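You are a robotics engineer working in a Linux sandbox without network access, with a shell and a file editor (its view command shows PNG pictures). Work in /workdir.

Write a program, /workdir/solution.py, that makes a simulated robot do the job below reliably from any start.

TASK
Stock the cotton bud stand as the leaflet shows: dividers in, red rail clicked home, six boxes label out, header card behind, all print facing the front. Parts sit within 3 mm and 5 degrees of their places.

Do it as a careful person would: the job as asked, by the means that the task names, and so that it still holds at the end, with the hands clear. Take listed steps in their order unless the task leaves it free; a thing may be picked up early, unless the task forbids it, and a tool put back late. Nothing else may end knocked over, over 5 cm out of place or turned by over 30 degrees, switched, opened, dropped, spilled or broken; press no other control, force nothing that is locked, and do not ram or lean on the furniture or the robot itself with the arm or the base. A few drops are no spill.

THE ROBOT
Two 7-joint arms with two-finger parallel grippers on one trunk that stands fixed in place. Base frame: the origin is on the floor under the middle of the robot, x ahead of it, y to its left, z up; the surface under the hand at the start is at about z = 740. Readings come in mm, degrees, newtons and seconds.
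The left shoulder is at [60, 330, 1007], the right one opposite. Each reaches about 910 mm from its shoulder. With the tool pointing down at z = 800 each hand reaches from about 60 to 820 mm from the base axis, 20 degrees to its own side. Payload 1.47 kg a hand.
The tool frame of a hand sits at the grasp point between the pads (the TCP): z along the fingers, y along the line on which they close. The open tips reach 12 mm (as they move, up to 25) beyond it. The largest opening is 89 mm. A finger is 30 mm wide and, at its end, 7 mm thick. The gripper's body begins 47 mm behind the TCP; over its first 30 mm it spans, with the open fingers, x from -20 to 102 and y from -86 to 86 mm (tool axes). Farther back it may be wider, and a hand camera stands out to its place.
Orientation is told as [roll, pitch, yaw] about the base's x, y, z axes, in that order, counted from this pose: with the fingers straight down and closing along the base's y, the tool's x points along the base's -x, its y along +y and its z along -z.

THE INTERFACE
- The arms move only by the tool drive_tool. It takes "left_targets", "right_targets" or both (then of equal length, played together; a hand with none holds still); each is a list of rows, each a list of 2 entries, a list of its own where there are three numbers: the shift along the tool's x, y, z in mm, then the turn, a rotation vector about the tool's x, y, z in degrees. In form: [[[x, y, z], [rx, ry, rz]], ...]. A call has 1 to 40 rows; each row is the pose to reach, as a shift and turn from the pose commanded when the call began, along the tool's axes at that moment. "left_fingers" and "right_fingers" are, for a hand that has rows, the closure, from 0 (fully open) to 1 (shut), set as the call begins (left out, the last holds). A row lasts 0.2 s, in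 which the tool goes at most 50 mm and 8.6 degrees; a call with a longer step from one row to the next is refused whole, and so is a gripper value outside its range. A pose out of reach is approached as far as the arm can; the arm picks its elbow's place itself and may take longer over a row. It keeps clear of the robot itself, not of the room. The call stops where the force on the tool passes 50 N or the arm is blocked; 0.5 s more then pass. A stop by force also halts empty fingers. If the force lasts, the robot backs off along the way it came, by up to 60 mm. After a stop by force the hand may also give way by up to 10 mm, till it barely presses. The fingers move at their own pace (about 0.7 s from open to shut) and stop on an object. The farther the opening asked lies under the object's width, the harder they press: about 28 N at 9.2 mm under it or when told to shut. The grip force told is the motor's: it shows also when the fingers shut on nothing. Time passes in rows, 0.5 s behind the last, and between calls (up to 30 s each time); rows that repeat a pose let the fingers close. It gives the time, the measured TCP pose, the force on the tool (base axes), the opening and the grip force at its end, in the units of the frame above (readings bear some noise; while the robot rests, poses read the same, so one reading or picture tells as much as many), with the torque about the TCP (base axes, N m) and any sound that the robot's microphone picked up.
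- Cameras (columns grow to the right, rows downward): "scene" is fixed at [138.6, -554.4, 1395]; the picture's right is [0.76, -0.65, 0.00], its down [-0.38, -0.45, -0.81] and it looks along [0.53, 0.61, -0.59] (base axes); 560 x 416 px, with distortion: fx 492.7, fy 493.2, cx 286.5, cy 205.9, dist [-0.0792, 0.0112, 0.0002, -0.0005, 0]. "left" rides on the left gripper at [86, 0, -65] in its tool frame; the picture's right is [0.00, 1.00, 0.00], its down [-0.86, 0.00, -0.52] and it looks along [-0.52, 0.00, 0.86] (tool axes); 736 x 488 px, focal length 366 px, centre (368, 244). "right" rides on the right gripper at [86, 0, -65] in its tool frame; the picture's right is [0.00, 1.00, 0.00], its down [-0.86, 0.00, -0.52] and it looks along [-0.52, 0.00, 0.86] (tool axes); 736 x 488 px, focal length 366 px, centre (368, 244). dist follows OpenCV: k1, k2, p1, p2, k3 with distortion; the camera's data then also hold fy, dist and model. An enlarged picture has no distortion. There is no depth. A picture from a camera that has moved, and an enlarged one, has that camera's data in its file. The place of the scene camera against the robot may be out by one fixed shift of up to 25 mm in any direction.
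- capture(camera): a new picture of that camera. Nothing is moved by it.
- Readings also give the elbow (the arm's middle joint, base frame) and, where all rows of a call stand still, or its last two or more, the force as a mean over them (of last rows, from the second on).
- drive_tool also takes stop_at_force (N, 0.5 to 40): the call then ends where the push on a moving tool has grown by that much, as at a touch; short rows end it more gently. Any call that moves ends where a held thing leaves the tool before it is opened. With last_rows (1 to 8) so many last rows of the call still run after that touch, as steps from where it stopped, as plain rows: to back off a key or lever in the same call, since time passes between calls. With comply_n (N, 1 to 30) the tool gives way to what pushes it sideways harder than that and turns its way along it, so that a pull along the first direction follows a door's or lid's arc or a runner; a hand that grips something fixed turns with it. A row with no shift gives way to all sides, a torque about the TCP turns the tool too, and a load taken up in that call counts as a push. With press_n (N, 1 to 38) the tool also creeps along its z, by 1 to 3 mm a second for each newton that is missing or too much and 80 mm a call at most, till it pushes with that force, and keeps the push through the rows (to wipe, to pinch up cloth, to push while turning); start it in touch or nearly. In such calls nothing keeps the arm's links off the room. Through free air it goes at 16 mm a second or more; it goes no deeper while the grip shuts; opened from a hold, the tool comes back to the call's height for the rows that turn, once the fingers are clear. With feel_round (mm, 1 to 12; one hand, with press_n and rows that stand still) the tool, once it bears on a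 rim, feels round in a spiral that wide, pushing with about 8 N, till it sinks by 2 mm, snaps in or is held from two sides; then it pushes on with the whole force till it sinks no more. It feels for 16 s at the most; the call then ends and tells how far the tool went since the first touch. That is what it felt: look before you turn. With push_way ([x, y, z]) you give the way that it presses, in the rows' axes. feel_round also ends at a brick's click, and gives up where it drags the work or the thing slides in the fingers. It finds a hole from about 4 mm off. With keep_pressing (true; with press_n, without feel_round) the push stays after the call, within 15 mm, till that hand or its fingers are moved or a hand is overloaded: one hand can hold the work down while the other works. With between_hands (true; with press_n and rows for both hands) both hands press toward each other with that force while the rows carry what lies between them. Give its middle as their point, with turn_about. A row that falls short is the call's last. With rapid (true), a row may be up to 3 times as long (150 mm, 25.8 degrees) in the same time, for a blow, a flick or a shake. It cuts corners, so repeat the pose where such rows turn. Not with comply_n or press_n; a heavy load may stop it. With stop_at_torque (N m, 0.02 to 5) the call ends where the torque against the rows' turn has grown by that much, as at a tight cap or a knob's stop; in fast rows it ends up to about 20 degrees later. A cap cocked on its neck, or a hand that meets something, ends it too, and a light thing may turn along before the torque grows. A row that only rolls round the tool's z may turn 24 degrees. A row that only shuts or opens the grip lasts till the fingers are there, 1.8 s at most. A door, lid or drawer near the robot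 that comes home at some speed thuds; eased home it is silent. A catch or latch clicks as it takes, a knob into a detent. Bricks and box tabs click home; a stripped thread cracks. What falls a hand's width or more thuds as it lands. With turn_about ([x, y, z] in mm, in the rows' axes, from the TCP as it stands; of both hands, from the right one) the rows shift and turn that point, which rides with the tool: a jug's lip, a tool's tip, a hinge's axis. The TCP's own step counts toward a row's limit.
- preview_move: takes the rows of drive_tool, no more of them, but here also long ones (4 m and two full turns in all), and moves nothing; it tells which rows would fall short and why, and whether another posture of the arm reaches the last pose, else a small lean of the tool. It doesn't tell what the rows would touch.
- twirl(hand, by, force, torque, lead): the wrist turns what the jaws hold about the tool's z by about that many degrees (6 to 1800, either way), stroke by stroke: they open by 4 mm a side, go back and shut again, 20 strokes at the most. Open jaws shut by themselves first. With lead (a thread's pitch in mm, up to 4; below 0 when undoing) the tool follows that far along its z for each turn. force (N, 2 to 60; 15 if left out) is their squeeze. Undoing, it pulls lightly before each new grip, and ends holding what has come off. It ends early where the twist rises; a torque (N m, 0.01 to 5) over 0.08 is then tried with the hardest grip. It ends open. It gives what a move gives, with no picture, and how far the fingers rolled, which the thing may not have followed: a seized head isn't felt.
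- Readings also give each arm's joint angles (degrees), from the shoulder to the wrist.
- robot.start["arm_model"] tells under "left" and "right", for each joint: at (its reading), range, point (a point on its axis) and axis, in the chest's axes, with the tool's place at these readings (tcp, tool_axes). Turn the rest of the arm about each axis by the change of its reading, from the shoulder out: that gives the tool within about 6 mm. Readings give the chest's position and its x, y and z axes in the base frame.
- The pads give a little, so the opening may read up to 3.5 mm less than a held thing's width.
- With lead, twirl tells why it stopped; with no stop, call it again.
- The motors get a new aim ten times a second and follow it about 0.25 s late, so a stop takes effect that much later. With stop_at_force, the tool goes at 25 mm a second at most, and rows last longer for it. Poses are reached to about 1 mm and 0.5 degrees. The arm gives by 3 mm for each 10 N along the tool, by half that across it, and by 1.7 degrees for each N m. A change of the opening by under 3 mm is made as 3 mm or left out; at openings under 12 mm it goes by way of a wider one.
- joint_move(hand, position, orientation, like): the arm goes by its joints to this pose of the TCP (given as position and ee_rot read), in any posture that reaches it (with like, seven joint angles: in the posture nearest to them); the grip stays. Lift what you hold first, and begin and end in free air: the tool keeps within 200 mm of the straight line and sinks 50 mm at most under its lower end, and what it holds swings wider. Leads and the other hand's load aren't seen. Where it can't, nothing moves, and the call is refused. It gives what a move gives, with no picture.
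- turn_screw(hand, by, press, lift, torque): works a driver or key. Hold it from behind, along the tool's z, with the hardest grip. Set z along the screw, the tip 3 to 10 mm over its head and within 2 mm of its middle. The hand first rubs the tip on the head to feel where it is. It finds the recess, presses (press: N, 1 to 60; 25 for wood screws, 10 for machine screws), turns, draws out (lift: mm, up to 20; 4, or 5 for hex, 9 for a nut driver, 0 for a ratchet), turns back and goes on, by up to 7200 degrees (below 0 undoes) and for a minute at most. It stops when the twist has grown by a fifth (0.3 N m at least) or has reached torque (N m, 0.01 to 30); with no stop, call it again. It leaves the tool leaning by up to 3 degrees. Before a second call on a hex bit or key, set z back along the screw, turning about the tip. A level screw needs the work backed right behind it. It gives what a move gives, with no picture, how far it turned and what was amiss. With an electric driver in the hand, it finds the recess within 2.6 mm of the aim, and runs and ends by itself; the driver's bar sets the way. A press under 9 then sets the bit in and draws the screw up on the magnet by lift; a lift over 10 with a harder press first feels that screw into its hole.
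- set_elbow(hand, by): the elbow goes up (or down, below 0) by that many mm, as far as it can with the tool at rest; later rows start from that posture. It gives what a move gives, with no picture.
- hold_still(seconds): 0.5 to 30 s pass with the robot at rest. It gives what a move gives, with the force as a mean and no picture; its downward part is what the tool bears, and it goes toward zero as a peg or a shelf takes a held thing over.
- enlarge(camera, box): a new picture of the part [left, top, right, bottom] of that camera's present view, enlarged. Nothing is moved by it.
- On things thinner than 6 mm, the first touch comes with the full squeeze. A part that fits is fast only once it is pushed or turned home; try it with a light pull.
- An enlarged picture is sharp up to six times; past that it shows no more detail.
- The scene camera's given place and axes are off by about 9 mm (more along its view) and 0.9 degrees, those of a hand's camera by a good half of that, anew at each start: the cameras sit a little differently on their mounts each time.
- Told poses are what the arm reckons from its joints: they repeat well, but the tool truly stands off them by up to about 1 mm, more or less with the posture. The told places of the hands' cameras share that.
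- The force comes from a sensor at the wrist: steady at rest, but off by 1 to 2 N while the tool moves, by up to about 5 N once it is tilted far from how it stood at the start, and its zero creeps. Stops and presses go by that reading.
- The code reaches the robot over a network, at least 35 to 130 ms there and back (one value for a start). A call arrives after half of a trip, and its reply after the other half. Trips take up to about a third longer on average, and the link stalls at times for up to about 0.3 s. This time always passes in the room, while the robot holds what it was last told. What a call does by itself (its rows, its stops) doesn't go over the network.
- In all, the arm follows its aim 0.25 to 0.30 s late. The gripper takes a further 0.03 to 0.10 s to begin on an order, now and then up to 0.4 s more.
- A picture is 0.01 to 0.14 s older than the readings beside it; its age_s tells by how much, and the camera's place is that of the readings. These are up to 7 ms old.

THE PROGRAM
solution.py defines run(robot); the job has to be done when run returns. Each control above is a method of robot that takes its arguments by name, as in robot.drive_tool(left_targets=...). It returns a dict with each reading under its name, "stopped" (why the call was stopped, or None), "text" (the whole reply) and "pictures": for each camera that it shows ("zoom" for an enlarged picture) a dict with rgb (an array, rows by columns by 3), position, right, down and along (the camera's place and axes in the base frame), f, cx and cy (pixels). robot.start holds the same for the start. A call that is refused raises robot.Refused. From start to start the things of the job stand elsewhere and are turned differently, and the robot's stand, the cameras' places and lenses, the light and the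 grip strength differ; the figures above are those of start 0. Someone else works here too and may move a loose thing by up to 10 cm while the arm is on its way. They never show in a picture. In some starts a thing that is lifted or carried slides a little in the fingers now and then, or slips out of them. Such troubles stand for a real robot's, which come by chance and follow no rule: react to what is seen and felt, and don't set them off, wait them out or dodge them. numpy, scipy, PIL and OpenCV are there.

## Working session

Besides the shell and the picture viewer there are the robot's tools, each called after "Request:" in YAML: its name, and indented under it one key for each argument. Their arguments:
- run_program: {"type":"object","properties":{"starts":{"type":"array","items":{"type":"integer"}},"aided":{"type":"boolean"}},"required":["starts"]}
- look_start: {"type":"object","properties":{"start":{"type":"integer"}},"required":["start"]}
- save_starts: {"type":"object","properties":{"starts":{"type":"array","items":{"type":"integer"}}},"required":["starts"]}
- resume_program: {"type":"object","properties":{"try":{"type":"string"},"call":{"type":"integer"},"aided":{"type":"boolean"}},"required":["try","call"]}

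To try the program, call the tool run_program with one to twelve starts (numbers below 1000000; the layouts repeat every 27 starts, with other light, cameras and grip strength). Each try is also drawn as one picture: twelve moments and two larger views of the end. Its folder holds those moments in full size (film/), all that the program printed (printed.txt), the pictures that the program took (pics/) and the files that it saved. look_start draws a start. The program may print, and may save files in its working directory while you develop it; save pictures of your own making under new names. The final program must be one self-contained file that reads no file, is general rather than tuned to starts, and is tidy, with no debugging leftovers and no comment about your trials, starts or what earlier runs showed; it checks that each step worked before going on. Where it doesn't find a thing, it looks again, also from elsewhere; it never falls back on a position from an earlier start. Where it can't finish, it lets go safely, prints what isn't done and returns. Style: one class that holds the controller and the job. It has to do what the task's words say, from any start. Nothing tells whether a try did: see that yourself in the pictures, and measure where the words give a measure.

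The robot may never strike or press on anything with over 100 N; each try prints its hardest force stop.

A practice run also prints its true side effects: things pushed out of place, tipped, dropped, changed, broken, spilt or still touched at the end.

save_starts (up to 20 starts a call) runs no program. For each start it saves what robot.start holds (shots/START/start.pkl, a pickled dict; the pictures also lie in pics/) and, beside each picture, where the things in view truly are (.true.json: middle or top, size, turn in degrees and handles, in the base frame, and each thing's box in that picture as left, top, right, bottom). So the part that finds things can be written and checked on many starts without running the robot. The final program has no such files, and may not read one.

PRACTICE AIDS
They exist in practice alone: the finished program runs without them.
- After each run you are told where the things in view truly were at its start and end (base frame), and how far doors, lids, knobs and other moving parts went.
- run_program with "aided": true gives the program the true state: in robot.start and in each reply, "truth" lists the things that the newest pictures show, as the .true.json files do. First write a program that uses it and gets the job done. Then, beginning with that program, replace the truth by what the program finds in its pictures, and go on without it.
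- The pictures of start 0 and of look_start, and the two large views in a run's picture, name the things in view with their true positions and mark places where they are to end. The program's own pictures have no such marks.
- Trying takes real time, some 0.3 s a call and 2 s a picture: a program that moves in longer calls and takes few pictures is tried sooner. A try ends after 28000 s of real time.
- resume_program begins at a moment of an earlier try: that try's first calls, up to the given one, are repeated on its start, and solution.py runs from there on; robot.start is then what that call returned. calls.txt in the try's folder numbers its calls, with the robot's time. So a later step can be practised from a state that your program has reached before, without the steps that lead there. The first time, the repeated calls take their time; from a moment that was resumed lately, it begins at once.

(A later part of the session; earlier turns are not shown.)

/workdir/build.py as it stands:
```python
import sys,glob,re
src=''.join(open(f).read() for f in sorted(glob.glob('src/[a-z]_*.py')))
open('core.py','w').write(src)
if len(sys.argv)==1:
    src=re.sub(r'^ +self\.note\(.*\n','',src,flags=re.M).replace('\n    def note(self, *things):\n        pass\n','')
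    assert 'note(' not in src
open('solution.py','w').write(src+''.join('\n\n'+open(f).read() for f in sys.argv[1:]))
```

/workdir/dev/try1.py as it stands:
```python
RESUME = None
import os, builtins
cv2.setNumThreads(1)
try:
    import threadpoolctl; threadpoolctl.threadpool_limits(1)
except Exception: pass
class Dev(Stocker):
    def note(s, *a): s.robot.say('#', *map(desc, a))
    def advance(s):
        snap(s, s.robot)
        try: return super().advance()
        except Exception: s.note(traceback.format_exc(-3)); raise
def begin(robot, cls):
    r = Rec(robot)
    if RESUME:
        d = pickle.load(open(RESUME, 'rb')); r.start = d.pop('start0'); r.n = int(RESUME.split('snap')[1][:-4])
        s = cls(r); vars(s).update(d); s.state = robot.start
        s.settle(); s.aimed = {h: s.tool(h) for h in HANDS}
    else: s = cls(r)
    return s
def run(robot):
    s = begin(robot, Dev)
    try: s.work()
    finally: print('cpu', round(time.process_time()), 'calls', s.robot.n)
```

```bash
cd /workdir && cat ev.sh lg.sh res.sh; ./ev.sh 046_start116 500 566 | cut -c1-220 | tail -60
```

```text
#!/bin/bash
# ev.sh run from to : events only
awk -v a=${2:-0} -v b=${3:-99999} '/^[0-9]/{n=$1} n>=a && n<=b' runs/$1/log.txt | grep -E "# (plan|DROP|fallen|slid\?|close|hand over|stopped|check)|^RuntimeError|^[A-Za-z]*Error" | awk '/slid\?|fallen\?/{k=$1 $3; if(k==p) next; p=k} {print}' | sed -E 's/  +/ /g; s/\[ /[/g; s/RuntimeError: /!! /' | cut -c1-${W:-150}
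#!/bin/bash
# lg.sh run from to : compact log
grep -v -E 'hold_still|capture|enlarge' runs/$1/log.txt | awk -v a=${2:-0} -v b=${3:-99999} '$1>=a && $1<=b' | sed -E 's/ q \[[^]]*\]//; s/drive_tool/dr/; s/joint_move/jm/; s/  +/ /g; s/\[ /[/g; s/the force on the tool changed.*/TOUCH/' | cut -c1-${W:-230}
#!/bin/bash
# res.sh run call [tail]: build with resume from snapshot
sed "s#^RESUME = None#RESUME = '/workdir/runs/$1/snap$2.pkl'#" ${3:-dev/try1.py} > /tmp/tail.py; python build.py dev/rec.py /tmp/tail.py
521 # slid? [card [734.9 542.6 767.4] [-0.1 -12.6 3.5] s=0.90 n=542] [card rest [644.4 514.9 739.5] [0. -0.1 3.6] s=0.86 n=472]
521 # plan card left 4.33 42 4 [-35.88 0. 176.65 0. 140. 0. ]
527 # close look [card [734.7 541.4 768. ] [-0.7 -12.6 3.7] s=0.86 n=80] [card rest [644.4 514.9 739.6] [0. -0.2 4. ] s=0.77 n=17]
553 # stopped 0.28 [-0.26 0.82 0.37 0.54 -0.16 -0.29]
558 # check [card [771.1 103.6 776.4] [1.3 -0.2 -83.4] s=0.84 n=115] [-0.25 -0.97 0.27 1.12 -0.17 -0.13] 0.0
!! the left hand has no free route
!! the left hand has no free route
!! the left hand has no free route
!! the left hand has no free route
!! the left hand has no free route
!! the left hand has no free route
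!! the left hand has no free route
!! the left hand has no free route
```

View /workdir/runs/046_start116/film.png

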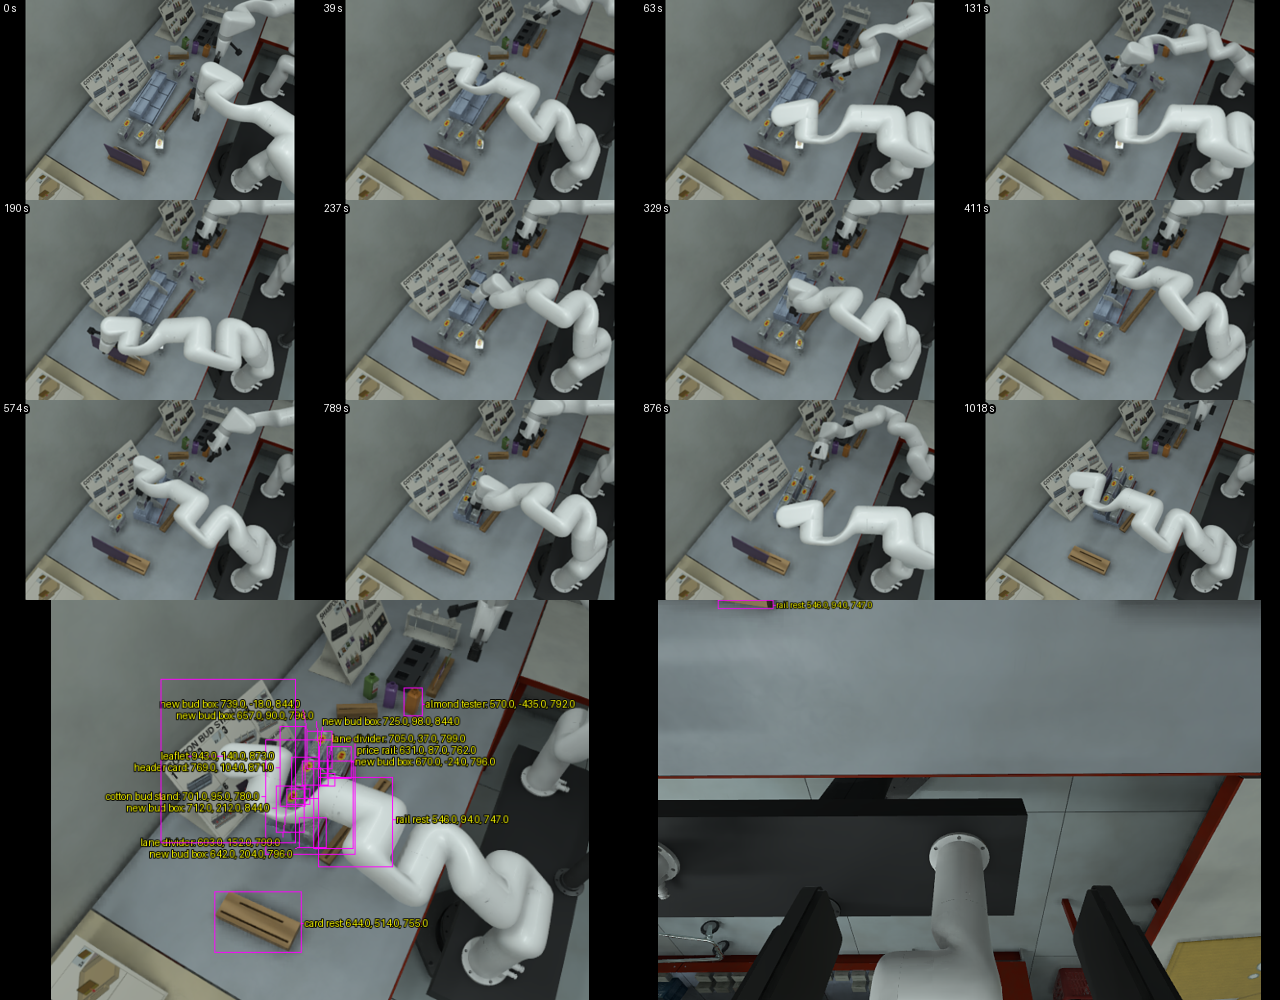

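```bash
cd /workdir && cat src/b_motion.py
```

```text
class Stocker:
    """Drives both arms, keeps a model of the table, and does the job."""

    def __init__(self, robot):
        self.robot = robot
        self.state = robot.start
        chest = frame(*np.array(self.state['chest axes']), self.state['chest position'])
        self.arms, self.mount = {}, {}
        for hand in HANDS:
            model, picture = self.state['arm_model'][hand], self.state['pictures'][hand]
            self.arms[hand] = Record(
                at=np.radians(model['at']), limits=np.radians(model['range']) + np.radians([7, -7]),
                points=carry(chest, model['point']), axes=unit(model['axis'] @ chest[:3, :3].T),
                tool=chest @ frame(*np.array(model['tool_axes']), model['tcp']))
            camera = frame(picture['right'], picture['down'], picture['along'], picture['position'])
            self.mount[hand] = inv(self.tool(hand)) @ from_step(to_step(camera))
        self.aimed = {hand: self.tool(hand) for hand in HANDS}
        self.white, self.things, self.calibrated, self.failed, self.staged = {}, {}, [], [], []
        self.fences = [block((280, 1200), (-1200, 1200), (TABLE, TABLE + 210)),
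                       block((800, 1200), (-1200, 1200), (TABLE, TABLE + 280))]
        self.slots = self.places()
        self.held, self.surveyed, self.inspected, self.setbacks = None, False, False, 0

    # ---- The robot ----

    def tool(self, hand):
        turned = Rotation.from_euler('xyz', self.state[hand + '_ee_rot'], degrees=True).as_matrix()
        return frame(*(turned @ TOOL_DOWN).T, self.state[hand + '_position'])

    def joints(self, hand):
        return np.radians(self.state[hand + '_joint angles'])

    def opening(self, hand):
        return int(np.clip(round(self.state[hand + '_grip_width']), 0, 88))

    def force(self, hand):
        return np.array(self.state[hand + '_wrist_force'])

    def holds(self, hand):
        return self.held is not None and self.held.hand == hand

    def call(self, control, goals=None, **arguments):
        """Uses a control, notes what each hand was last told, and notices when the held part is gone."""
        self.state = getattr(self.robot, control)(**arguments)
        for hand, goal in (goals or {}).items():
            mm, degrees = gap(self.tool(hand), goal)
            short = (mm > 3 or degrees > 2) and np.linalg.norm(self.force(hand)) < 4
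            self.aimed[hand] = self.tool(hand) if short or self.state['stopped'] else goal
        if self.held:
            hand, part, grasp = self.held.hand, self.held.part, self.held.grasp
            part.pose = self.tool(hand) @ inv(grasp.tool)
            if self.state[hand + '_grip_force'] < 4 or self.state[hand + '_grip_width'] < grasp.width * 0.6:
                self.lay(part, grounded(part.pose, part.model))
                self.held, self.failed, part.lost = None, [], True
                raise RuntimeError(f'the {part.name} slipped out of the fingers')

    def settle(self, seconds=0.5):
        self.call('hold_still', seconds=seconds)

    def play(self, hand, way, touch=None, opening=None, **more):
        """Goes through poses, one a row; tells whether it got to the last one unstopped."""
        if touch:
            more['stop_at_force'] = touch
        if opening is not None:
            more[hand + '_fingers'] = float(np.clip(1 - opening / FULL_OPENING, 0, 1))
        for first in range(0, len(way), 40):
            poses = way[first:first + 40]
            rows = [to_step(inv(self.aimed[hand]) @ pose).reshape(2, 3).tolist() for pose in poses]
            self.call('drive_tool', {hand: poses[-1]}, **{hand + '_targets': rows}, **more)
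            if self.aimed[hand] is not poses[-1]:
                return False
        return True

    def drive(self, hand, goal, pace=25.0, touch=None, opening=None):
        """Goes straight to a pose, at pace mm a row; tells whether it got there unstopped."""
        return self.play(hand, between(self.aimed[hand], goal, pace, min(pace / 2, 7.0)), touch, opening)

    def glide(self, hand, way, touch=None, opening=None):
        """Goes through poses in free air; where it does not get through, it goes back the way it came."""
        start = self.aimed[hand]
        if not (self.play(hand, way, touch, opening) and self.is_at(hand, way[-1])):
            done = np.argmin([sum(gap(self.tool(hand), pose)) for pose in way])
            self.play(hand, through([self.aimed[hand]] + way[:done][::-1] + [start], 25, 7), touch=15)
            raise RuntimeError(f'the {hand} hand did not get through')

    def move(self, hand, goal, pace=25.0, touch=None, opening=None):
        """Goes straight to a pose through free air."""
        self.glide(hand, between(self.aimed[hand], goal, pace, min(pace / 2, 7.0)), touch, opening)

    def is_at(self, hand, goal):
        mm, degrees = gap(self.tool(hand), goal)
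        return mm < 5 and degrees < 2.5

    def trim(self, hand, goal, point):
        """Makes up for what the arm has missed of a pose, as it shows at a point of the tool frame."""
        for _ in range(4):
            miss = carry(goal, point) - carry(self.tool(hand), point)
            if np.linalg.norm(miss[:2]) < 0.12:
                break
            self.drive(hand, shift(*miss[:2]) @ self.aimed[hand])

    def fingers(self, hand, opening):
        self.play(hand, [self.aimed[hand]] * 3, opening=opening)

    # ---- Kinematics ----

    def forward(self, hand, joints):
        """The tool's pose, and a point on and the direction of each joint's axis."""
        arm, pose, points, axes = self.arms[hand], np.eye(4), [], []
        for point, axis, angle in zip(arm.points, arm.axes, np.degrees(joints - arm.at)):
            points.append(carry(pose, point))
            axes.append(pose[:3, :3] @ axis)
            pose = pose @ turn(axis, angle, point)
        return pose @ arm.tool, np.array(points), np.array(axes)

    def solve(self, hand, goal, joints, ease=0):
        """Joint angles for a pose, or None; the first ease steps also raise the elbow."""
        for step in range(ease + 20):
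            tool, points, axes = self.forward(hand, joints)
            twist = cv2.Rodrigues(goal[:3, :3] @ tool[:3, :3].T)[0].ravel()
            error = np.r_[(goal[:3, 3] - tool[:3, 3]) / 300, twist]
            if step >= ease and np.linalg.norm(error) < 5e-4:
                return joints
            jacobian = np.vstack([np.cross(axes, tool[:3, 3] - points).T / 300, axes.T])
            pull = -joints * Z[[0, 0, 2, 0, 0, 0, 0]] * (step < ease)
            change = pull + jacobian.T @ np.linalg.solve(
                jacobian @ jacobian.T + 2e-4 * np.eye(6), error - jacobian @ pull)
            change *= min(1, 0.5 / (np.abs(change).max() + 1e-9))
            joints = np.clip(joints + change, *self.arms[hand].limits.T)
        return None

    def postures(self, hand, goal):
        """Joint angles that reach a pose with the elbow up and the wrist not flipped over."""
        arm = self.arms[hand]
        wrist = carry(goal, (0, 0, -247)) - arm.points[0]
        for forearm, extra in product(np.radians([0, 70, -70]), (0, 2 * np.pi)):
            seed = np.array([np.arctan2(wrist[1], wrist[0]) * arm.axes[0, 2], 0.2, 0, 1.6, forearm, 1.0, 0])
            spin = inv(self.forward(hand, seed)[0]) @ goal
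            seed[6] = np.arctan2(spin[0, 1] - spin[1, 0], spin[0, 0] + spin[1, 1])
            if extra and abs(seed[6]) < 2.2:
                continue
            seed[6] -= extra * np.sign(seed[6])
            joints = self.solve(hand, goal, seed, ease=10)
            if joints is not None and abs(joints[2]) < 0.7 and abs(joints[4]) < 2.0 and abs(joints[6]) < 2.8:
                yield joints

    def stretch(self, hand, tools):
        """The least distance from shoulder to wrist that these poses ask for."""
        tools = np.asarray(tools)
        flange = tools[..., :3, 3] - 247 * tools[..., :3, 2] - self.arms[hand].points[0]
        along = (flange * tools[..., :3, 2]).sum(-1)
        return np.hypot(along, np.sqrt(np.abs((flange ** 2).sum(-1) - along ** 2)) - 76)

    def off_column(self, hand, points):
        """How far points lie from the column under an arm's shoulder, and from the other arm's upright part."""
        own, other = (points - self.arms[each].points[0] for each in (hand, OTHER[hand]))
        return np.minimum(np.linalg.norm(np.maximum(own, (-np.inf, -np.inf, 0)), axis=-1),
                          np.linalg.norm(other[..., :2], axis=-1) - 25)

    # ---- Room to move ----

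    def limb(self, hand, joints, opening):
        """The bulk of a forearm and its hand in a posture."""
        tool, points, _ = self.forward(hand, joints)
        along = unit(points[4] - points[3])
        across = unit(np.cross(along, X + Y / 3 + Z / 7))
        return joined([(FOREARM, frame(along, across, np.cross(along, across), points[3])), (gripper(opening), tool)])

    def obstacles(self, hand, *but, arm=True):
        """All that a hand must keep clear of, but for the named things and what it holds.

        A thing that no longer stands where it stood may stand anywhere near there.
        """
        but += (self.held.part.name,) if self.holds(hand) else ()
        placed = [(thing.model, thing.pose) for thing in self.things.values() if thing.name not in but]
        zones = [block((150, 1500), (-1500, 1500), (0, TABLE))] + self.fences
        for thing in self.things.values():
            if thing.lost and not thing.astray:
                rims = carry(thing.pose, thing.model.rims)
                zones.append(block(*zip(rims.min(0) - (80, 80, 0), rims.max(0) + (80, 80, 0))))
        placed.append((bulk(zones, 1e4), np.eye(4)))
        if arm:
            other = OTHER[hand]
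            limb = self.limb(other, self.joints(other), self.opening(other))
            placed.append((limb, self.tool(other) @ inv(self.forward(other, self.joints(other))[0])))
        return joined(placed)

    def arm_clear(self, hand, joints, around):
        """Whether the forearm stays off the things around, and the wrist off the columns."""
        points = self.forward(hand, joints)[1]
        return (self.off_column(hand, points[4]) > COLUMN
                and distance(np.linspace(points[3], points[4], 8), around.solids).min() > 62)

    def follow(self, hand, joints, tools, around):
        """The joint angles at the end of straight moves through these poses, or None."""
        for pose in through(tools, 70, 12):
            before, joints = joints, self.solve(hand, pose, joints)
            if joints is None or np.abs(joints - before).max() > 0.9 or not self.arm_clear(hand, joints, around):
                return None
        return joints

    def posture_for(self, hand, tools, around):
        """Joint angles at the first pose from which the arm gets through the others, or None."""
        for joints in self.postures(hand, tools[0]):
            if self.arm_clear(hand, joints, around) and self.follow(hand, joints, tools, around) is not None:
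                return joints
        return None

    def traveller(self, hand):
        """A hand as it is about to set out: its pose, its posture, and its bulk with that of its load."""
        load = [(self.held.part.model, inv(self.held.grasp.tool))] if self.holds(hand) else []
        return Record(hand=hand, pose=self.tool(hand), joints=self.joints(hand), loaded=bool(load),
                      bulk=joined([(gripper(self.opening(hand)), np.eye(4))] + load))

    def sweep(self, hand, first, last, straight=False):
        """The tool's poses between two postures: by the joints, or straight and turning about the vertical."""
        shares = np.linspace(0, 1, int(np.abs(last - first).max() / 0.06) + 2)
        tools = [self.forward(hand, first + share * (last - first))[0] for share in shares]
        if not straight:
            return tools
        spin = sum(to_step(b @ inv(a))[5] for a, b in zip(tools, tools[1:]))
        tilt, way = to_step(inv(turn(Z, spin) @ tools[0]) @ tools[-1])[3:], (tools[-1] - tools[0])[:3, 3]
        shares = np.linspace(0, 1, int(max(np.linalg.norm(way) / 20, (abs(spin) + np.linalg.norm(tilt)) / 6)) + 2)
        return [shift(*way * t) @ turn(Z, spin * t, tools[0][:3, 3]) @ tools[0] @ turn(tilt, t) for t in shares]

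    def traverse(self, traveller, first, last, around, sag):
        """The tool's poses on a free way between two postures, or None; a load goes straight if it can."""
        hand = traveller.hand
        for straight in (True, False) if traveller.loaded else (False,):
            tools = self.sweep(hand, first, last, straight)
            order = np.argsort((np.arange(len(tools)) + 2) % 5, kind='stable')
            if any(not in_free_air(traveller.bulk, tools[i], around, 17, sag) for i in order):
                continue
            if traveller.loaded:
                end = self.follow(hand, first, tools, around)
                if end is not None and np.abs(end - last).max() < 1.5:
                    return tools
            elif all(self.arm_clear(hand, joints, around) for joints in np.linspace(first, last, 12)):
                return tools
        return None

    def exits(self, hand, pose, mover, around, sag):
        """Ways from a pose out into free air that need no turning, the cheapest first."""
        along = unit(np.cross(pose[:3, 1], Z) + 1e-3 * pose[:3, 2] * (1, 1, 0))
        axes = np.array([30 * along, 30 * np.cross(Z, along), 16 * Z])
        room, farthest = clearance(mover, [pose], around), max(self.stretch(hand, pose), WRIST_REACH)
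        least = min(room - np.clip(room / 2, 0.6, 1.5), 8)
        queue, done, ends = [(0.0, (0, 0, 0), None, [pose, pose])], set(), []
        while queue and queue[0][0] < 420:
            cost, cell, _, way = heapq.heappop(queue)
            if cell in done or cost and self.stretch(hand, way[-1]) > farthest:
                continue
            room = clearance(mover, between(*way[-2:], 12 if least > 2 else 5, 5), around, 20)
            if room < least:
                continue
            done.add(cell)
            end = way[-1][:3, 3]
            if (all(np.linalg.norm(end - other) > 12 + cost / 4 for other in ends)
                    and in_free_air(mover, way[-1], around, 20, sag)):
                ends.append(end)
                yield Record(cost=cost, way=way, least=least, end=end, joints=None, tried=False)
            for step in product((0, 1, -1), (0, 1, -1), (0, 1, 2)):
                onward = tuple(np.add(cell, step))
                if onward not in done:
                    price = np.linalg.norm(step @ axes) * (1 + (20 - room) / 25)
                    heapq.heappush(queue, (cost + price, onward, cell, way + [shift(*onward @ axes) @ pose]))

    def open_up(self, hand, exit_, joints, mover, around):
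        """Straightens a way out, and tells whether the arm can follow it."""
        if not exit_.tried:
            way, rest = exit_.way[:1], exit_.way[2:]
            while rest:
                far = next(k for k in range(len(rest) - 1, -1, -1) if k == 0 or clearance(
                    mover, between(way[-1], rest[k], 12 if exit_.least > 2 else 5, 5), around) >= exit_.least)
                way, rest = way + [rest[far]], rest[far + 1:]
            exit_.way, exit_.joints, exit_.tried = way, self.follow(hand, joints, way, around), True
        return exit_.joints is not None

    def route(self, traveller, goal, posture, around, sag=0):
        """A way to a pose: out into free air, across with sag mm more room below, and in again; or None."""
        hand, mover = traveller.hand, traveller.bulk
        sources = [self.exits(hand, pose, mover, around, sag) for pose in (traveller.pose, goal)]
        outs, ins, refused = [], [], set()
        for number in (1, 5, 15, 45):
            for known, source in zip((outs, ins), sources):
                known += islice(source, number - len(known))
            pairs = sorted(product(outs, ins), key=lambda pair: (
                pair[0].cost + pair[1].cost + 0.7 * np.linalg.norm(pair[0].end - pair[1].end)))
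            for out, into in pairs:
                if ((id(out), id(into)) in refused or not self.open_up(hand, out, traveller.joints, mover, around)
                        or not self.open_up(hand, into, posture, mover, around)):
                    continue
                refused.add((id(out), id(into)))
                tools = self.traverse(traveller, out.joints, into.joints, around, sag)
                if tools:
                    return Record(out=out, into=into, tools=tools)
        return None

    def travel(self, hand, goal, posture):
        """Takes a hand and its load to a pose; failing a direct route, it goes home first, and then the other hand."""
        if max(gap(self.tool(hand), goal)) < 2:
            return
        self.failed.append((hand, goal))
        for next_ in (hand, OTHER[hand], None):
            trip = self.traveller(hand), goal, posture, self.obstacles(hand)
            route = self.holds(hand) and self.route(*trip, sag=18) or self.route(*trip)
            if route:
                self.pass_along(hand, route)
                self.failed.pop()
                return
            if next_ == hand or next_ and not self.holds(next_):
                self.go_home(next_)
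        raise RuntimeError(f'the {hand} hand has no free route')

    def failures(self, hand, tools):
        """How often, in the present step, a hand has failed to get to a pose like each of these."""
        return sum((np.linalg.norm(tools[..., :3, 3] - pose[:3, 3], axis=-1) < 70)
                   & ((tools[..., :3, :3] * pose[:3, :3]).sum((-1, -2)) > 2.8)
                   for which, pose in self.failed if which == hand)

    def pass_along(self, hand, route):
        for pose in route.out.way[1:]:
            self.move(hand, pose, pace=12, touch=5)
        first, last, end = route.out.joints, route.into.joints, route.into.way[-1]
        if self.holds(hand):
            self.glide(hand, through([self.aimed[hand]] + route.tools[1:-1] + [end], 25, 7))
        else:
            turns = np.abs(last - first) * (1, 1, 1, 1, 1, 1, 0.4)
            for joints in np.linspace(first, last, int(turns.max()) + 2)[1:]:
                self.swing(hand, end if np.allclose(joints, last) else self.forward(hand, joints)[0], joints)
        for pose in route.into.way[-2::-1]:
            self.move(hand, pose, pace=12, touch=5)

    def swing(self, hand, pose, joints):
        """Goes to a pose by the joints, or in rows along the same way where that is refused."""
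        try:
            self.call('joint_move', {hand: pose}, hand=hand, position=pose[:3, 3].tolist(),
                      orientation=roll_pitch_yaw(pose).tolist(), like=np.degrees(joints).tolist())
        except self.robot.Refused:
            tools = [self.aimed[hand]] + self.sweep(hand, self.joints(hand), joints)[1:-1] + [pose]
            self.glide(hand, through(tools, 45, 8))
        if self.state['stopped'] or not self.is_at(hand, pose):
            raise RuntimeError(f'the {hand} hand did not get through')

    def home(self, hand):
        pose = shift(400, 330 * SIDE[hand], TABLE + 420) @ turn(Z, 180) @ frame(*TOOL_DOWN, 0 * X)
        return pose, next(self.postures(hand, pose))

    def at_home(self, hand):
        return max(gap(self.tool(hand), self.home(hand)[0])) < 5

    def go_home(self, hand):
        """Takes a hand up and to its own side, if there is a route."""
        if not self.at_home(hand):
            route = self.route(self.traveller(hand), *self.home(hand), self.obstacles(hand))
            if route:
                self.pass_along(hand, route)

    def prepare(self, hand, opening):
        """Sets empty fingers to an opening; where there is no room for that, the hand goes home first."""
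        around = self.obstacles(hand)
        if any(clearance(gripper(int(each)), [self.tool(hand)], around) < 4
               for each in np.linspace(self.opening(hand), opening, 4)[1:]):
            self.go_home(hand)
        self.fingers(hand, opening)

    def aim(self, hand, target, eye, spin=0):
        """Brings a hand's camera near to eye, looking at target, its wrist spun by about so much."""
        around, mover, options = self.obstacles(hand), self.traveller(hand).bulk, []
        toward = unit((self.arms[hand].points[0] - target) * (1, 1, 0))
        for nearer, higher, extra in product((0, 50, 100, 160, 230), (0, 50, 110, 180), (0, 20, -20, 45, -45, 80, -80)):
            place = eye + nearer * toward + higher * Z
            along = unit(target - place)
            right = unit(np.cross(along, Z - toward))
            camera = frame(right, np.cross(along, right), along, place) @ turn(Z, spin + extra)
            pose = camera @ turn(X, -5) @ inv(self.mount[hand])
            options.append((nearer + higher + abs(extra) * 1.5 + 200 * self.failures(hand, pose), pose))
        for _, pose in sorted(options, key=lambda option: option[0]):
            if self.stretch(hand, pose) < WRIST_REACH - 10 and clearance(mover, [pose], around, 35) >= 35:
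                posture = self.posture_for(hand, [pose], around)
                if posture is not None:
                    return self.travel(hand, pose, posture)
        raise RuntimeError(f'the {hand} camera has no place to look from')
```

```bash
cd /workdir && W=200 ./lg.sh 046_start116 545 566; ls runs/046_start116 | tail -22 | tr '\n' ' '; cat dev/again.py
```

```text
545 dr left t 976.6 [767.9, 141.9, 988.2] [0.0, -42.1, -83.2] F [1.0, 0.8, 1.0] w 3.9 26.1 
546 dr left t 977.4 [767.8, 141.8, 988.4] [0.0, -42.1, -83.2] F [1.3, 0.6, 0.9] w 3.9 25.0 
547 dr left t 978.1 [767.8, 141.8, 988.4] [0.0, -42.1, -83.2] F [1.2, 0.6, 1.0] w 3.9 25.7 
548 dr left t 978.9 [767.8, 141.8, 988.3] [0.0, -42.1, -83.2] F [1.2, 0.6, 0.8] w 3.9 25.5 
549 dr left t 980.5 [767.7, 141.6, 981.6] [0.0, -42.1, -83.2] F [1.4, 0.5, 0.9] w 3.9 25.4 
550 dr left t 983.1 [767.5, 146.2, 981.7] [-0.2, -42.3, -83.1] F [1.6, -1.2, 1.5] w 3.9 25.6 
551 dr left t 984.7 [768.5, 140.6, 978.5] [-0.2, -40.4, -83.1] F [1.3, -2.0, 1.3] w 3.9 25.6 
552 dr left t 988.7 [766.8, 139.5, 953.2] [0.7, -40.0, -83.8] F [1.2, -0.5, 1.6] w 3.9 25.4 
553 dr left t 990.2 [766.8, 139.4, 953.2] [0.8, -40.0, -83.9] F [1.8, -0.7, 1.6] w 3.9 25.7 stopped in row 3 (left hand): TOUCH
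553 # stopped 0.28 [-0.26 0.82 0.37 0.54 -0.16 -0.29]
554 dr left t 991.6 [766.8, 139.4, 953.2] [0.8, -40.0, -83.9] F [1.6, 0.2, 1.1] w 17.9 0.0 
555 dr left t 995.0 [760.7, 184.1, 1006.1] [0.8, -40.0, -83.9] F [1.4, 0.5, 1.1] w 17.9 0.1 
558 # stand 14 [stand [701.5 95.1 739.8] [0.2 -0.1 -83.3] s=0.85 n=2381] [0.25 0.82 0.5 0.02 -0.05 -0.07]
558 # check [card [771.1 103.6 776.4] [1.3 -0.2 -83.4] s=0.84 n=115] [-0.25 -0.97 0.27 1.12 -0.17 -0.13] 0.0
559 jm right t 1000.8 [400.2, -329.5, 1160.3] [0.2, -0.1, -179.8] F [-0.8, 0.0, 0.9] w 88.8 0.1 
559 # Traceback (most recent call last):
560 # Traceback (most recent call last):
561 # Traceback (most recent call last):
562 # Traceback (most recent call last):
563 # Traceback (most recent call last):
564 # Traceback (most recent call last):
565 # Traceback (most recent call last):
566 # Traceback (most recent call last):
snap181.pkl snap205.pkl snap254.pkl snap263.pkl snap296.pkl snap345.pkl snap374.pkl snap404.pkl snap452.pkl snap483.pkl snap49.pkl snap499.pkl snap558.pkl snap560.pkl snap561.pkl snap562.pkl snap563.pkl snap564.pkl snap565.pkl snap566.pkl snap85.pkl solution.py """python -m dev.again KINDS WHAT runs... : repeats the logged close looks / measurements / checks with the present code"""
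from dev.off import *
import re
T=r'\[([a-z0-9 ]+?) \[([^]]*)\] \[([^]]*)\] s=([\d.]+) n=(\d+)\]'
def things(line): return [Record(name=m[0],pose=frame(*Rotation.from_euler('xyz',np.array(m[2].split(),float),degrees=True).as_matrix().T,np.array(m[1].split(),float)),score=float(m[3]),count=int(m[4])) for m in re.findall(T,line)]
def load_snap(d,n,start):
    D=pickle.load(open(f'runs/{d}/snap{n}.pkl','rb'));D.pop('start0');s=Stocker(Record(start=start,Refused=ValueError));vars(s).update(D)
    for t in s.things.values(): t.model=SHAPES[t.kind];vars(t).setdefault("before",None)
    for sl in s.slots:
        if sl.part: sl.part.model=SHAPES[sl.part.kind]
    s.restock();return s
def each(d,kinds,what):
    s0,K=fresh(d);start=s0.robot.start
    sn=sorted(int(f.split('snap')[1][:-4]) for f in glob.glob(f'runs/{d}/snap*.pkl'));hand=tool=None;looked={}
    for line in open(f'runs/{d}/log.txt'):
        w=line.split()
        if len(w)<3 or w[1]!='#': continue
        n=int(w[0])
        if w[2]=='plan':
            hand=re.search(r' (left|right) [\d.]+ ',line).group(1);depth,width=map(float,line.split('[')[0].split()[-2:])
        if w[2] not in('close','measured','check'): continue
        old=things(line);part=old[1] if w[2]=='measured' else old[0]
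        if w[2] not in what or not any(k in part.name for k in kinds): continue
        s=load_snap(d,max(m for m in sn if m<n),start)
        if part.name not in s.things: continue
        p=s.things[part.name]
        if w[2]=='close':
            if gap(p.pose,part.pose)[0]>150: continue
            new=s.refine(s.group(p),[view_at(s,K,n)])[0]
        else:
            if K[n][0]!='enlarge' or K[n-1][0]!='capture': continue
            hand=K[n-1][1]['camera'];V=[view_at(s,K,m) for m in(n-1,n)];feed=list(V);s.picture=lambda *a:feed.pop(0);s.settle=lambda:None
            notes=[];s.note=lambda *a:notes.append(a)
            if w[2]=='measured':
                s.things['stand'].pose=old[0].pose
                step=np.array(line.rsplit('[',1)[1].strip('] \n').split(),float);s.lay(p,part.pose@inv(from_step(step))) if p.astray else None;p.pose=part.pose@inv(from_step(step));p.rest=None
                s.held=Record(hand=hand,part=p,grasp=Record(tool=inv(p.pose)@s.tool(hand),depth=depth,width=width))
                try: s.measure()
                except RuntimeError as e: print('  ',e)
                new=[a for a in notes if a[0]=='measured'][-1][2]
            else:
                slot=next(sl for sl in s.slots if sl.sits is None);slot.part=p;s.lay(p,s.things['stand'].pose@slot.place);s.held=None
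                s.sits(slot,s.sight_stand(hand));new=[a for a in notes if a[0]=='check'][-1][1]
        yield n,w[2],part,new,s
if __name__=='__main__':
    kinds,what=sys.argv[1].split(','),sys.argv[2].split(',')
    for d in sys.argv[3:]:
        d=d.split('/')[-1]
        for n,k,old,new,s in each(d,kinds,what):
            print(d,n,k,old.name,f'{old.score:.2f}/{old.count} -> {new.score:.2f}/{new.count}',to_step(inv(old.pose)@new.pose).round(1),flush=True)
```

```bash
cd /workdir && cat src/f_hands.py
```

```text
    # ---- Taking and putting ----

    def grab(self, plan):
        """Goes to a part, makes sure of where it and its neighbours are, and closes the fingers on it."""
        hand, part, grasp = plan.hand, plan.part, plan.grasp
        self.note('plan', part.name, hand, plan.cost, grasp.depth, grasp.width, to_step(grasp.tool))
        (self.go_home if part.astray else self.watch)(OTHER[hand])
        self.prepare(hand, plan.take.opening)
        self.travel(hand, plan.take.tools[0], plan.take.posture)
        self.settle()
        views = [self.picture(hand)]
        copies = self.refine(self.group(part), views)
        self.note('close look', *copies)
        if copies[0].score < (0.42 if part.rest else 0.55):
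            part.lost = True
            raise RuntimeError(f'the {part.name} is not where it was')
        self.believe(copies, part)
        for other in self.things.values():
            if other.kind == 'box' and other is not part and self.setbacks < 3:
                copy = moved(other)
                self.fit([copy], views, (4, 2, 2))
                if copy.count > 90 and copy.score < 0.3:
                    other.lost = True
                    raise RuntimeError(f'the {other.name} is not where it was')
        around = self.obstacles(hand, part.name)
        take = self.plan_take(hand, part, grasp, self.approaches(part, plan.anyhow), around, room=1.0)
        if take is None:
            self.failed.append((hand, plan.take.tools[1]))
            raise RuntimeError(f'the way to the {part.name} is not free')
        self.move(hand, take.tools[0], pace=8, opening=take.opening)
        self.pinch(hand, part, grasp, take)
        return take

    def believe(self, copies, part):
        """Takes over what a look at a part has shown; of the parts beside it, only a clear change."""
        for copy in copies:
            thing = self.things[copy.name]
            beside = thing.rest and thing is not part
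            if copy.score > 0.55 and (not beside or np.linalg.norm(centre(copy) - centre(thing)) > 5):
                thing.pose = copy.pose

    def pinch(self, hand, part, grasp, take):
        """Goes in from before a part and closes the fingers on it; comes back out where that fails."""
        before, tool = take.tools[:2]
        if grasp.depth < 6:
            longer = fingertip(grasp.width) - fingertip(take.opening)
            there = (self.drive(hand, tool @ shift(z=-8), pace=4, touch=4)
                     and not self.drive(hand, tool @ shift(z=longer + 4), pace=0.6, touch=3))
            there = there and carry(inv(tool), self.tool(hand)[:3, 3])[2] > longer - 2
            self.drive(hand, self.aimed[hand] @ shift(z=-longer - 0.5), pace=2)
        else:
            there = self.drive(hand, tool, pace=4, touch=4)
        if there and self.close_on(hand, part, grasp, take.way.lean):
            return
        self.failed.append((hand, tool))
        self.fingers(hand, take.opening)
        self.drive(hand, before, pace=6, touch=8)
        raise RuntimeError(f'the fingers did not close on the {part.name}')

    def close_on(self, hand, part, grasp, lean=0):
        """Closes the fingers, gently on a box; tells whether they hold the part.

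        A box that is met askew may stay so or come straight; the width held tells which.
        """
        skews = np.radians(np.linspace(0, abs(lean), 6))
        widths = grasp.width * (np.cos(skews) + 1 / np.cos(skews)) / 2 + grasp.depth * np.tan(skews)
        for opening in grasp.width - np.array([4, 4, 7.5]) if part.kind == 'box' else (0, 0):
            self.fingers(hand, opening)
            if self.state[hand + '_grip_force'] > 11:
                break
        width = self.state[hand + '_grip_width']
        wedge = part.kind == 'divider' and grasp.width > 4
        if not max(2, grasp.width - 3 - 8 * wedge) < width < widths[-1] + 3 + 3 * wedge:
            return False
        skew = turn(X, np.sign(lean) * np.degrees(np.interp(width, widths, skews)), 60 * Z)
        self.held = Record(hand=hand, part=part, askew=bool(lean),
                           grasp=Record(**dict(vars(grasp), tool=skew @ grasp.tool)))
        return True

    def lift(self, plan):
        """Takes a part and lifts it straight up, well clear of where it stood if there is room for that."""
        hand, lifted = plan.hand, self.grab(plan).tools[2]
        plan.part.before, plan.part.rest = moved(plan.part), None
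        self.move(hand, lifted, pace=5, touch=15 if plan.part.astray else None)
        higher = between(lifted, shift(z=28) @ lifted, 7, 5)
        if (self.stretch(hand, higher).max() < WRIST_REACH
                and clearance(self.traveller(hand).bulk, higher, self.obstacles(hand)) > 3):
            self.drive(hand, higher[-1], pace=10)

    def let_go(self, held, opening):
        if self.held is held:
            self.held = None
        self.fingers(held.hand, opening)
        self.aimed[held.hand] = self.tool(held.hand)
        self.drive(held.hand, self.aimed[held.hand] @ withdrawn(held.part.kind, held.grasp, 12), pace=5)

    def way_for_held(self, ways):
        """How the part, as it is held now, can go along one of these ways; or None."""
        held = self.held
        return self.way_for(held.hand, held.part.kind, held.grasp, ways, self.obstacles(held.hand, arm=False), 1)

    def set_down(self, put=None):
        """Sets the held part down on the table, as planned if it is still held so."""
        hand, part = self.held.hand, self.held.part
        put = (put and self.way_for_held([put.way])) or self.way_for_held(self.spots(part))
        if put is None:
            raise RuntimeError(f'there is no room to set the {part.name} down')
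        self.travel(hand, put.tools[0], put.posture)
        self.drive(hand, shift(z=-6) @ put.tools[1], pace=2, touch=4)
        self.lay(part, put.way.poses[-1])
        self.let_go(self.held, put.opening)

    def card_in_rest(self):
        own = carry(inv(self.things['card rest'].pose), centre(self.things['card']))
        return abs(own[0]) < 65 and abs(own[1] - REST_SLOT) < 10 and own[2] > 90

    def slide_card(self):
        """Uncovers the divider beside the card: the card goes along its slot and up onto the slot's end."""
        card = self.things['card']

        def poses():
            rest = self.things['card rest'].pose
            slot = rest @ shift(y=carry(inv(rest), card.pose[:3, 3])[1]) @ turn(Z, 180 * (rest[0, 0] < 0))
            start = inv(slot) @ upright(card.pose)
            own = turn(Z, 180 * (start[0, 0] < 0))
            tilted = turn(Y, -np.degrees(np.arctan2(24, 93))) @ shift(100) @ own
            return [slot @ step for step in (shift(z=8) @ start, shift(start[0, 3] - 96, 0, 14) @ tilted,
                                             shift(10, 0, 14) @ tilted, shift(10, 0, 6.8) @ tilted)]

        plan = self.plan('left', card, [Record(poses=poses(), cost=0)], routed=False)
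        if plan is None:
            raise RuntimeError('the card is out of reach')
        self.grab(plan)
        *steps, last = poses()
        rise = 0
        for pose, pace in zip(steps, (3, 3, 5)):
            while not self.drive('left', shift(z=rise) @ pose @ plan.grasp.tool, pace, touch=4) and rise < 12:
                self.drive('left', shift(z=4) @ self.aimed['left'], pace=2)
                rise += 4
        self.drive('left', last @ plan.grasp.tool, pace=1.5, touch=3)
        self.let_go(self.held, 18)
        card.pose, card.slack = last, card.slack + (0, 0, 1.5, 0, 2, 0)
        self.settle()
        views = [self.picture('left'), self.picture('right', carry(last, card.model.corners))]
        seen, = self.refine([card], views[1:], 24, 8, last @ turn(X, 90))
        self.note('slid', seen, to_step(inv(last) @ seen.pose))
        if seen.score > 0.55 and gap(seen.pose, last)[0] > 5:
            card.pose = seen.pose
        self.believe(self.refine(self.group(card), views[:1], 4, 2), card)

    def sight_stand(self, hand, focus=()):
        """Finds the stand as this hand reckons; gives its view, and the other hand's made to agree."""
        self.settle()
        stand = self.things['stand']
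        focus = np.vstack([carry(stand.pose, stand.model.corners), *focus])
        views = [self.picture(hand), self.picture(OTHER[hand], focus)]
        for span in (14, 110):
            whole, = self.refine([stand], views, span, span / 4)
            agreed = self.fit([whole], views, (5, 3, 2, 2), [FIXED, LOOSE])
            self.note('stand', span, whole, to_step(inv(views[1].camera) @ agreed[1].camera))
            if whole.score > 0.56:
                bare = moved(whole, model=Record(**dict(vars(SHAPES['stand']), solids=stand.model.solids)))
                agreed = self.fit([bare], agreed, (2, 2), [FIXED, (0.1, 0.02)])
                stand.pose = bare.pose if gap(bare.pose, whole.pose)[0] < 1.5 else whole.pose
                return agreed
        stand.lost = True
        raise RuntimeError('the stand is not where it was')

    def regard(self, views):
        """Finds how the held part sits in the fingers; the first view is the holding hand's."""
        tool, part, grasp = self.tool(self.held.hand), self.held.part, self.held.grasp
        closing = np.abs(grasp.tool[:3, 1])
        loose = moved(part, pivot=grasp.tool[:3, 3], slack=np.r_[5 - 4.7 * closing, 0.2 + 3.8 * closing])
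        for span, twist in ((24, 16), (50, 60)):
            held, = self.refine([loose], views, span, twist, tool @ turn(X, 90))
            self.fit([held], views, (3, 2, 2), [FIXED, (0.3, 0.05)])
            self.note('measured', self.things['stand'], held, to_step(inv(part.pose) @ held.pose))
            if held.score > 0.55:
                part.pose = self.right_way_round(held, views)
                self.held.grasp = Record(**dict(vars(grasp), tool=inv(part.pose) @ tool))
                return
        raise RuntimeError(f'the {part.name} is not to be seen in the hand')

    def measure(self):
        """Finds anew where the stand is and how the held part sits in the fingers."""
        part = self.held.part
        self.regard(self.sight_stand(self.held.hand, [carry(part.pose, part.model.corners)]))

    def way_in(self, slot):
        put = self.way_for_held(self.ways_into(slot))
        if put is None:
            raise RuntimeError(f'the {self.held.part.name} cannot be brought to its place as it is held')
        return put

    def feel(self, hand, tools, across=None):
        """Follows poses till something stops the way down; a stop to the side moves the way over.

        A plate that bears on the rim of its slot is rubbed across it once, so that it drops in.
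        """
        bias = self.aimed[hand] @ inv(tools[0])
        for before, tool in zip(tools, tools[1:]):
            sideways = abs((tool - before)[2, 3]) < 0.5
            if self.drive(hand, bias @ tool, pace=0.6 if sideways else 1.5, touch=4):
                continue
            if sideways:
                bias = shift(*(self.aimed[hand] - bias @ tool)[:2, 3]) @ bias
                continue
            if across is None or (self.tool(hand) - tools[-1])[2, 3] < 10:
                return
            self.note('rub', self.tool(hand)[2, 3] - tools[-1][2, 3])
            self.play(hand, [shift(*across * np.sin(angle) - 1.4 * Z) @ self.aimed[hand]
                             for angle in np.linspace(0, 2 * np.pi, 25)])
            if not self.drive(hand, bias @ tool, pace=1.5, touch=4):
                return

    def insert(self, slot):
        """Brings the held part over its place and feels it in, a little aside if it does not go."""
        hand, part = self.held.hand, self.held.part
        put = self.way_in(slot)
        for _ in range(3):
            self.travel(hand, put.tools[0], put.posture)
            if self.setbacks or self.at_home(OTHER[hand]):
                self.watch(OTHER[hand])
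            self.measure()
            put = self.way_in(slot)
            if max(gap(self.tool(hand), put.tools[0])) < 15:
                break
        for tool in put.tools[:put.way.mouth + 1]:
            self.move(hand, tool, pace=4, touch=5)
        for attempt, aside in enumerate((0, 0, 1, -1, 2, -2)):
            if attempt or slot.kind != 'box':
                self.measure()
                put = self.way_in(slot)
            offset = shift(*put.way.poses[-1][:3, 1] * aside * 0.6)
            mouth, *inside = [offset @ tool for tool in put.tools[put.way.mouth:-1]]
            self.move(hand, mouth, pace=4, touch=8)
            if slot.kind != 'box':
                self.trim(hand, mouth, carry(inv(self.held.grasp.tool), slot.lead))
            across = put.way.poses[-1][:3, 1] * RUB[slot.kind] if slot.kind in RUB else None
            self.feel(hand, [mouth] + inside + [shift(z=-4) @ inside[-1]], across)
            left = self.tool(hand)[2, 3] - inside[-1][2, 3]
            self.note('stopped', left, to_step(inv(self.things['stand'].pose @ slot.place) @ part.pose))
            if left < (3.5 if slot.kind == 'box' else 6):
                break
            self.move(hand, shift(z=mouth[2, 3] - self.tool(hand)[2, 3]) @ self.aimed[hand], pace=4)
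        else:
            raise RuntimeError(f'the {part.name} does not go in')
        if slot.kind == 'rail':
            self.click_home(hand)
        self.lay(part, self.things['stand'].pose @ slot.place)
        slot.part = part
        self.let_go(self.held, put.opening)
        if not self.admit(slot, self.sight_stand(hand, [carry(part.pose, part.model.corners)])):
            raise RuntimeError(f'the {part.name} does not sit in its place')

    def click_home(self, hand):
        """Presses the held rail down ever harder, till a light pull no longer lifts it."""
        for force in (18, 28, 40):
            self.drive(hand, shift(z=-25) @ self.aimed[hand], pace=1, touch=force)
            if not self.drive(hand, shift(z=4) @ self.aimed[hand], pace=0.5, touch=3):
                return
        raise RuntimeError('the rail does not click home')

    def card_stretch(self, stand):
        """How far the left arm has to reach, at best, to put the card into a stand that stands so."""
        tools = np.array([grasp.tool for grasp in grasps('card') if grasp.depth > 25 and grasp.tool[2, 3] > 165
                          and grasp.tool[2, 2] < -0.7 and abs(grasp.tool[0, 3]) < 70])
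        poses = self.ways_into(self.slots[-1], stand)[0].poses
        return np.max([self.stretch('left', pose @ tools) for pose in poses], axis=0).min()

    def draw_stand(self):
        """Pulls the left end of a stand nearer, behind its rail, till the card's slot is within reach."""
        stand = self.things['stand']
        first = stand.pose
        for _ in range(3):
            if self.card_stretch(stand.pose) < WRIST_REACH - 11:
                return
            around = joined([(thing.model, thing.pose) for thing in self.things.values() if thing is not stand])
            poses = [stand.pose]
            while (self.card_stretch(poses[-1]) > WRIST_REACH - 16 and gap(poses[-1], first)[0] < 38
                   and clearance(SHAPES['stand'], poses[-1:], around) > 6):
                poses.append(poses[-1] @ turn(Z, 0.5, 208 * X))
            if len(poses) < 3:
                return
            self.watch('right')
            self.prepare('left', 0)
            around = self.obstacles('left')
            for spin in (180, 0):
                hook = shift(-135, GROOVE_Y + 19, LOW_FLOOR + 29) @ turn(Z, spin) @ frame(*TOOL_DOWN, 0 * X)
                above = shift(z=30) @ stand.pose @ hook
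                posture = self.posture_for('left', [above, stand.pose @ hook, poses[-1] @ hook], around)
                if posture is not None:
                    break
            else:
                raise RuntimeError('the stand is out of reach')
            self.travel('left', above, posture)
            self.sight_stand('left')
            if gap(stand.pose, poses[0])[0] > 4:
                continue
            self.move('left', poses[0] @ hook, pace=4, touch=4)
            self.play('left', [pose @ shift(y=-3) @ hook for pose in poses], touch=25)
            self.note('pulled', len(poses), self.force('left'))
            stand.pose = poses[-1]
            self.drive('left', shift(*3 * stand.pose[:3, 1]) @ self.tool('left'), pace=3)
            self.move('left', shift(z=40) @ self.aimed['left'], pace=8)
            self.sight_stand('left')
```

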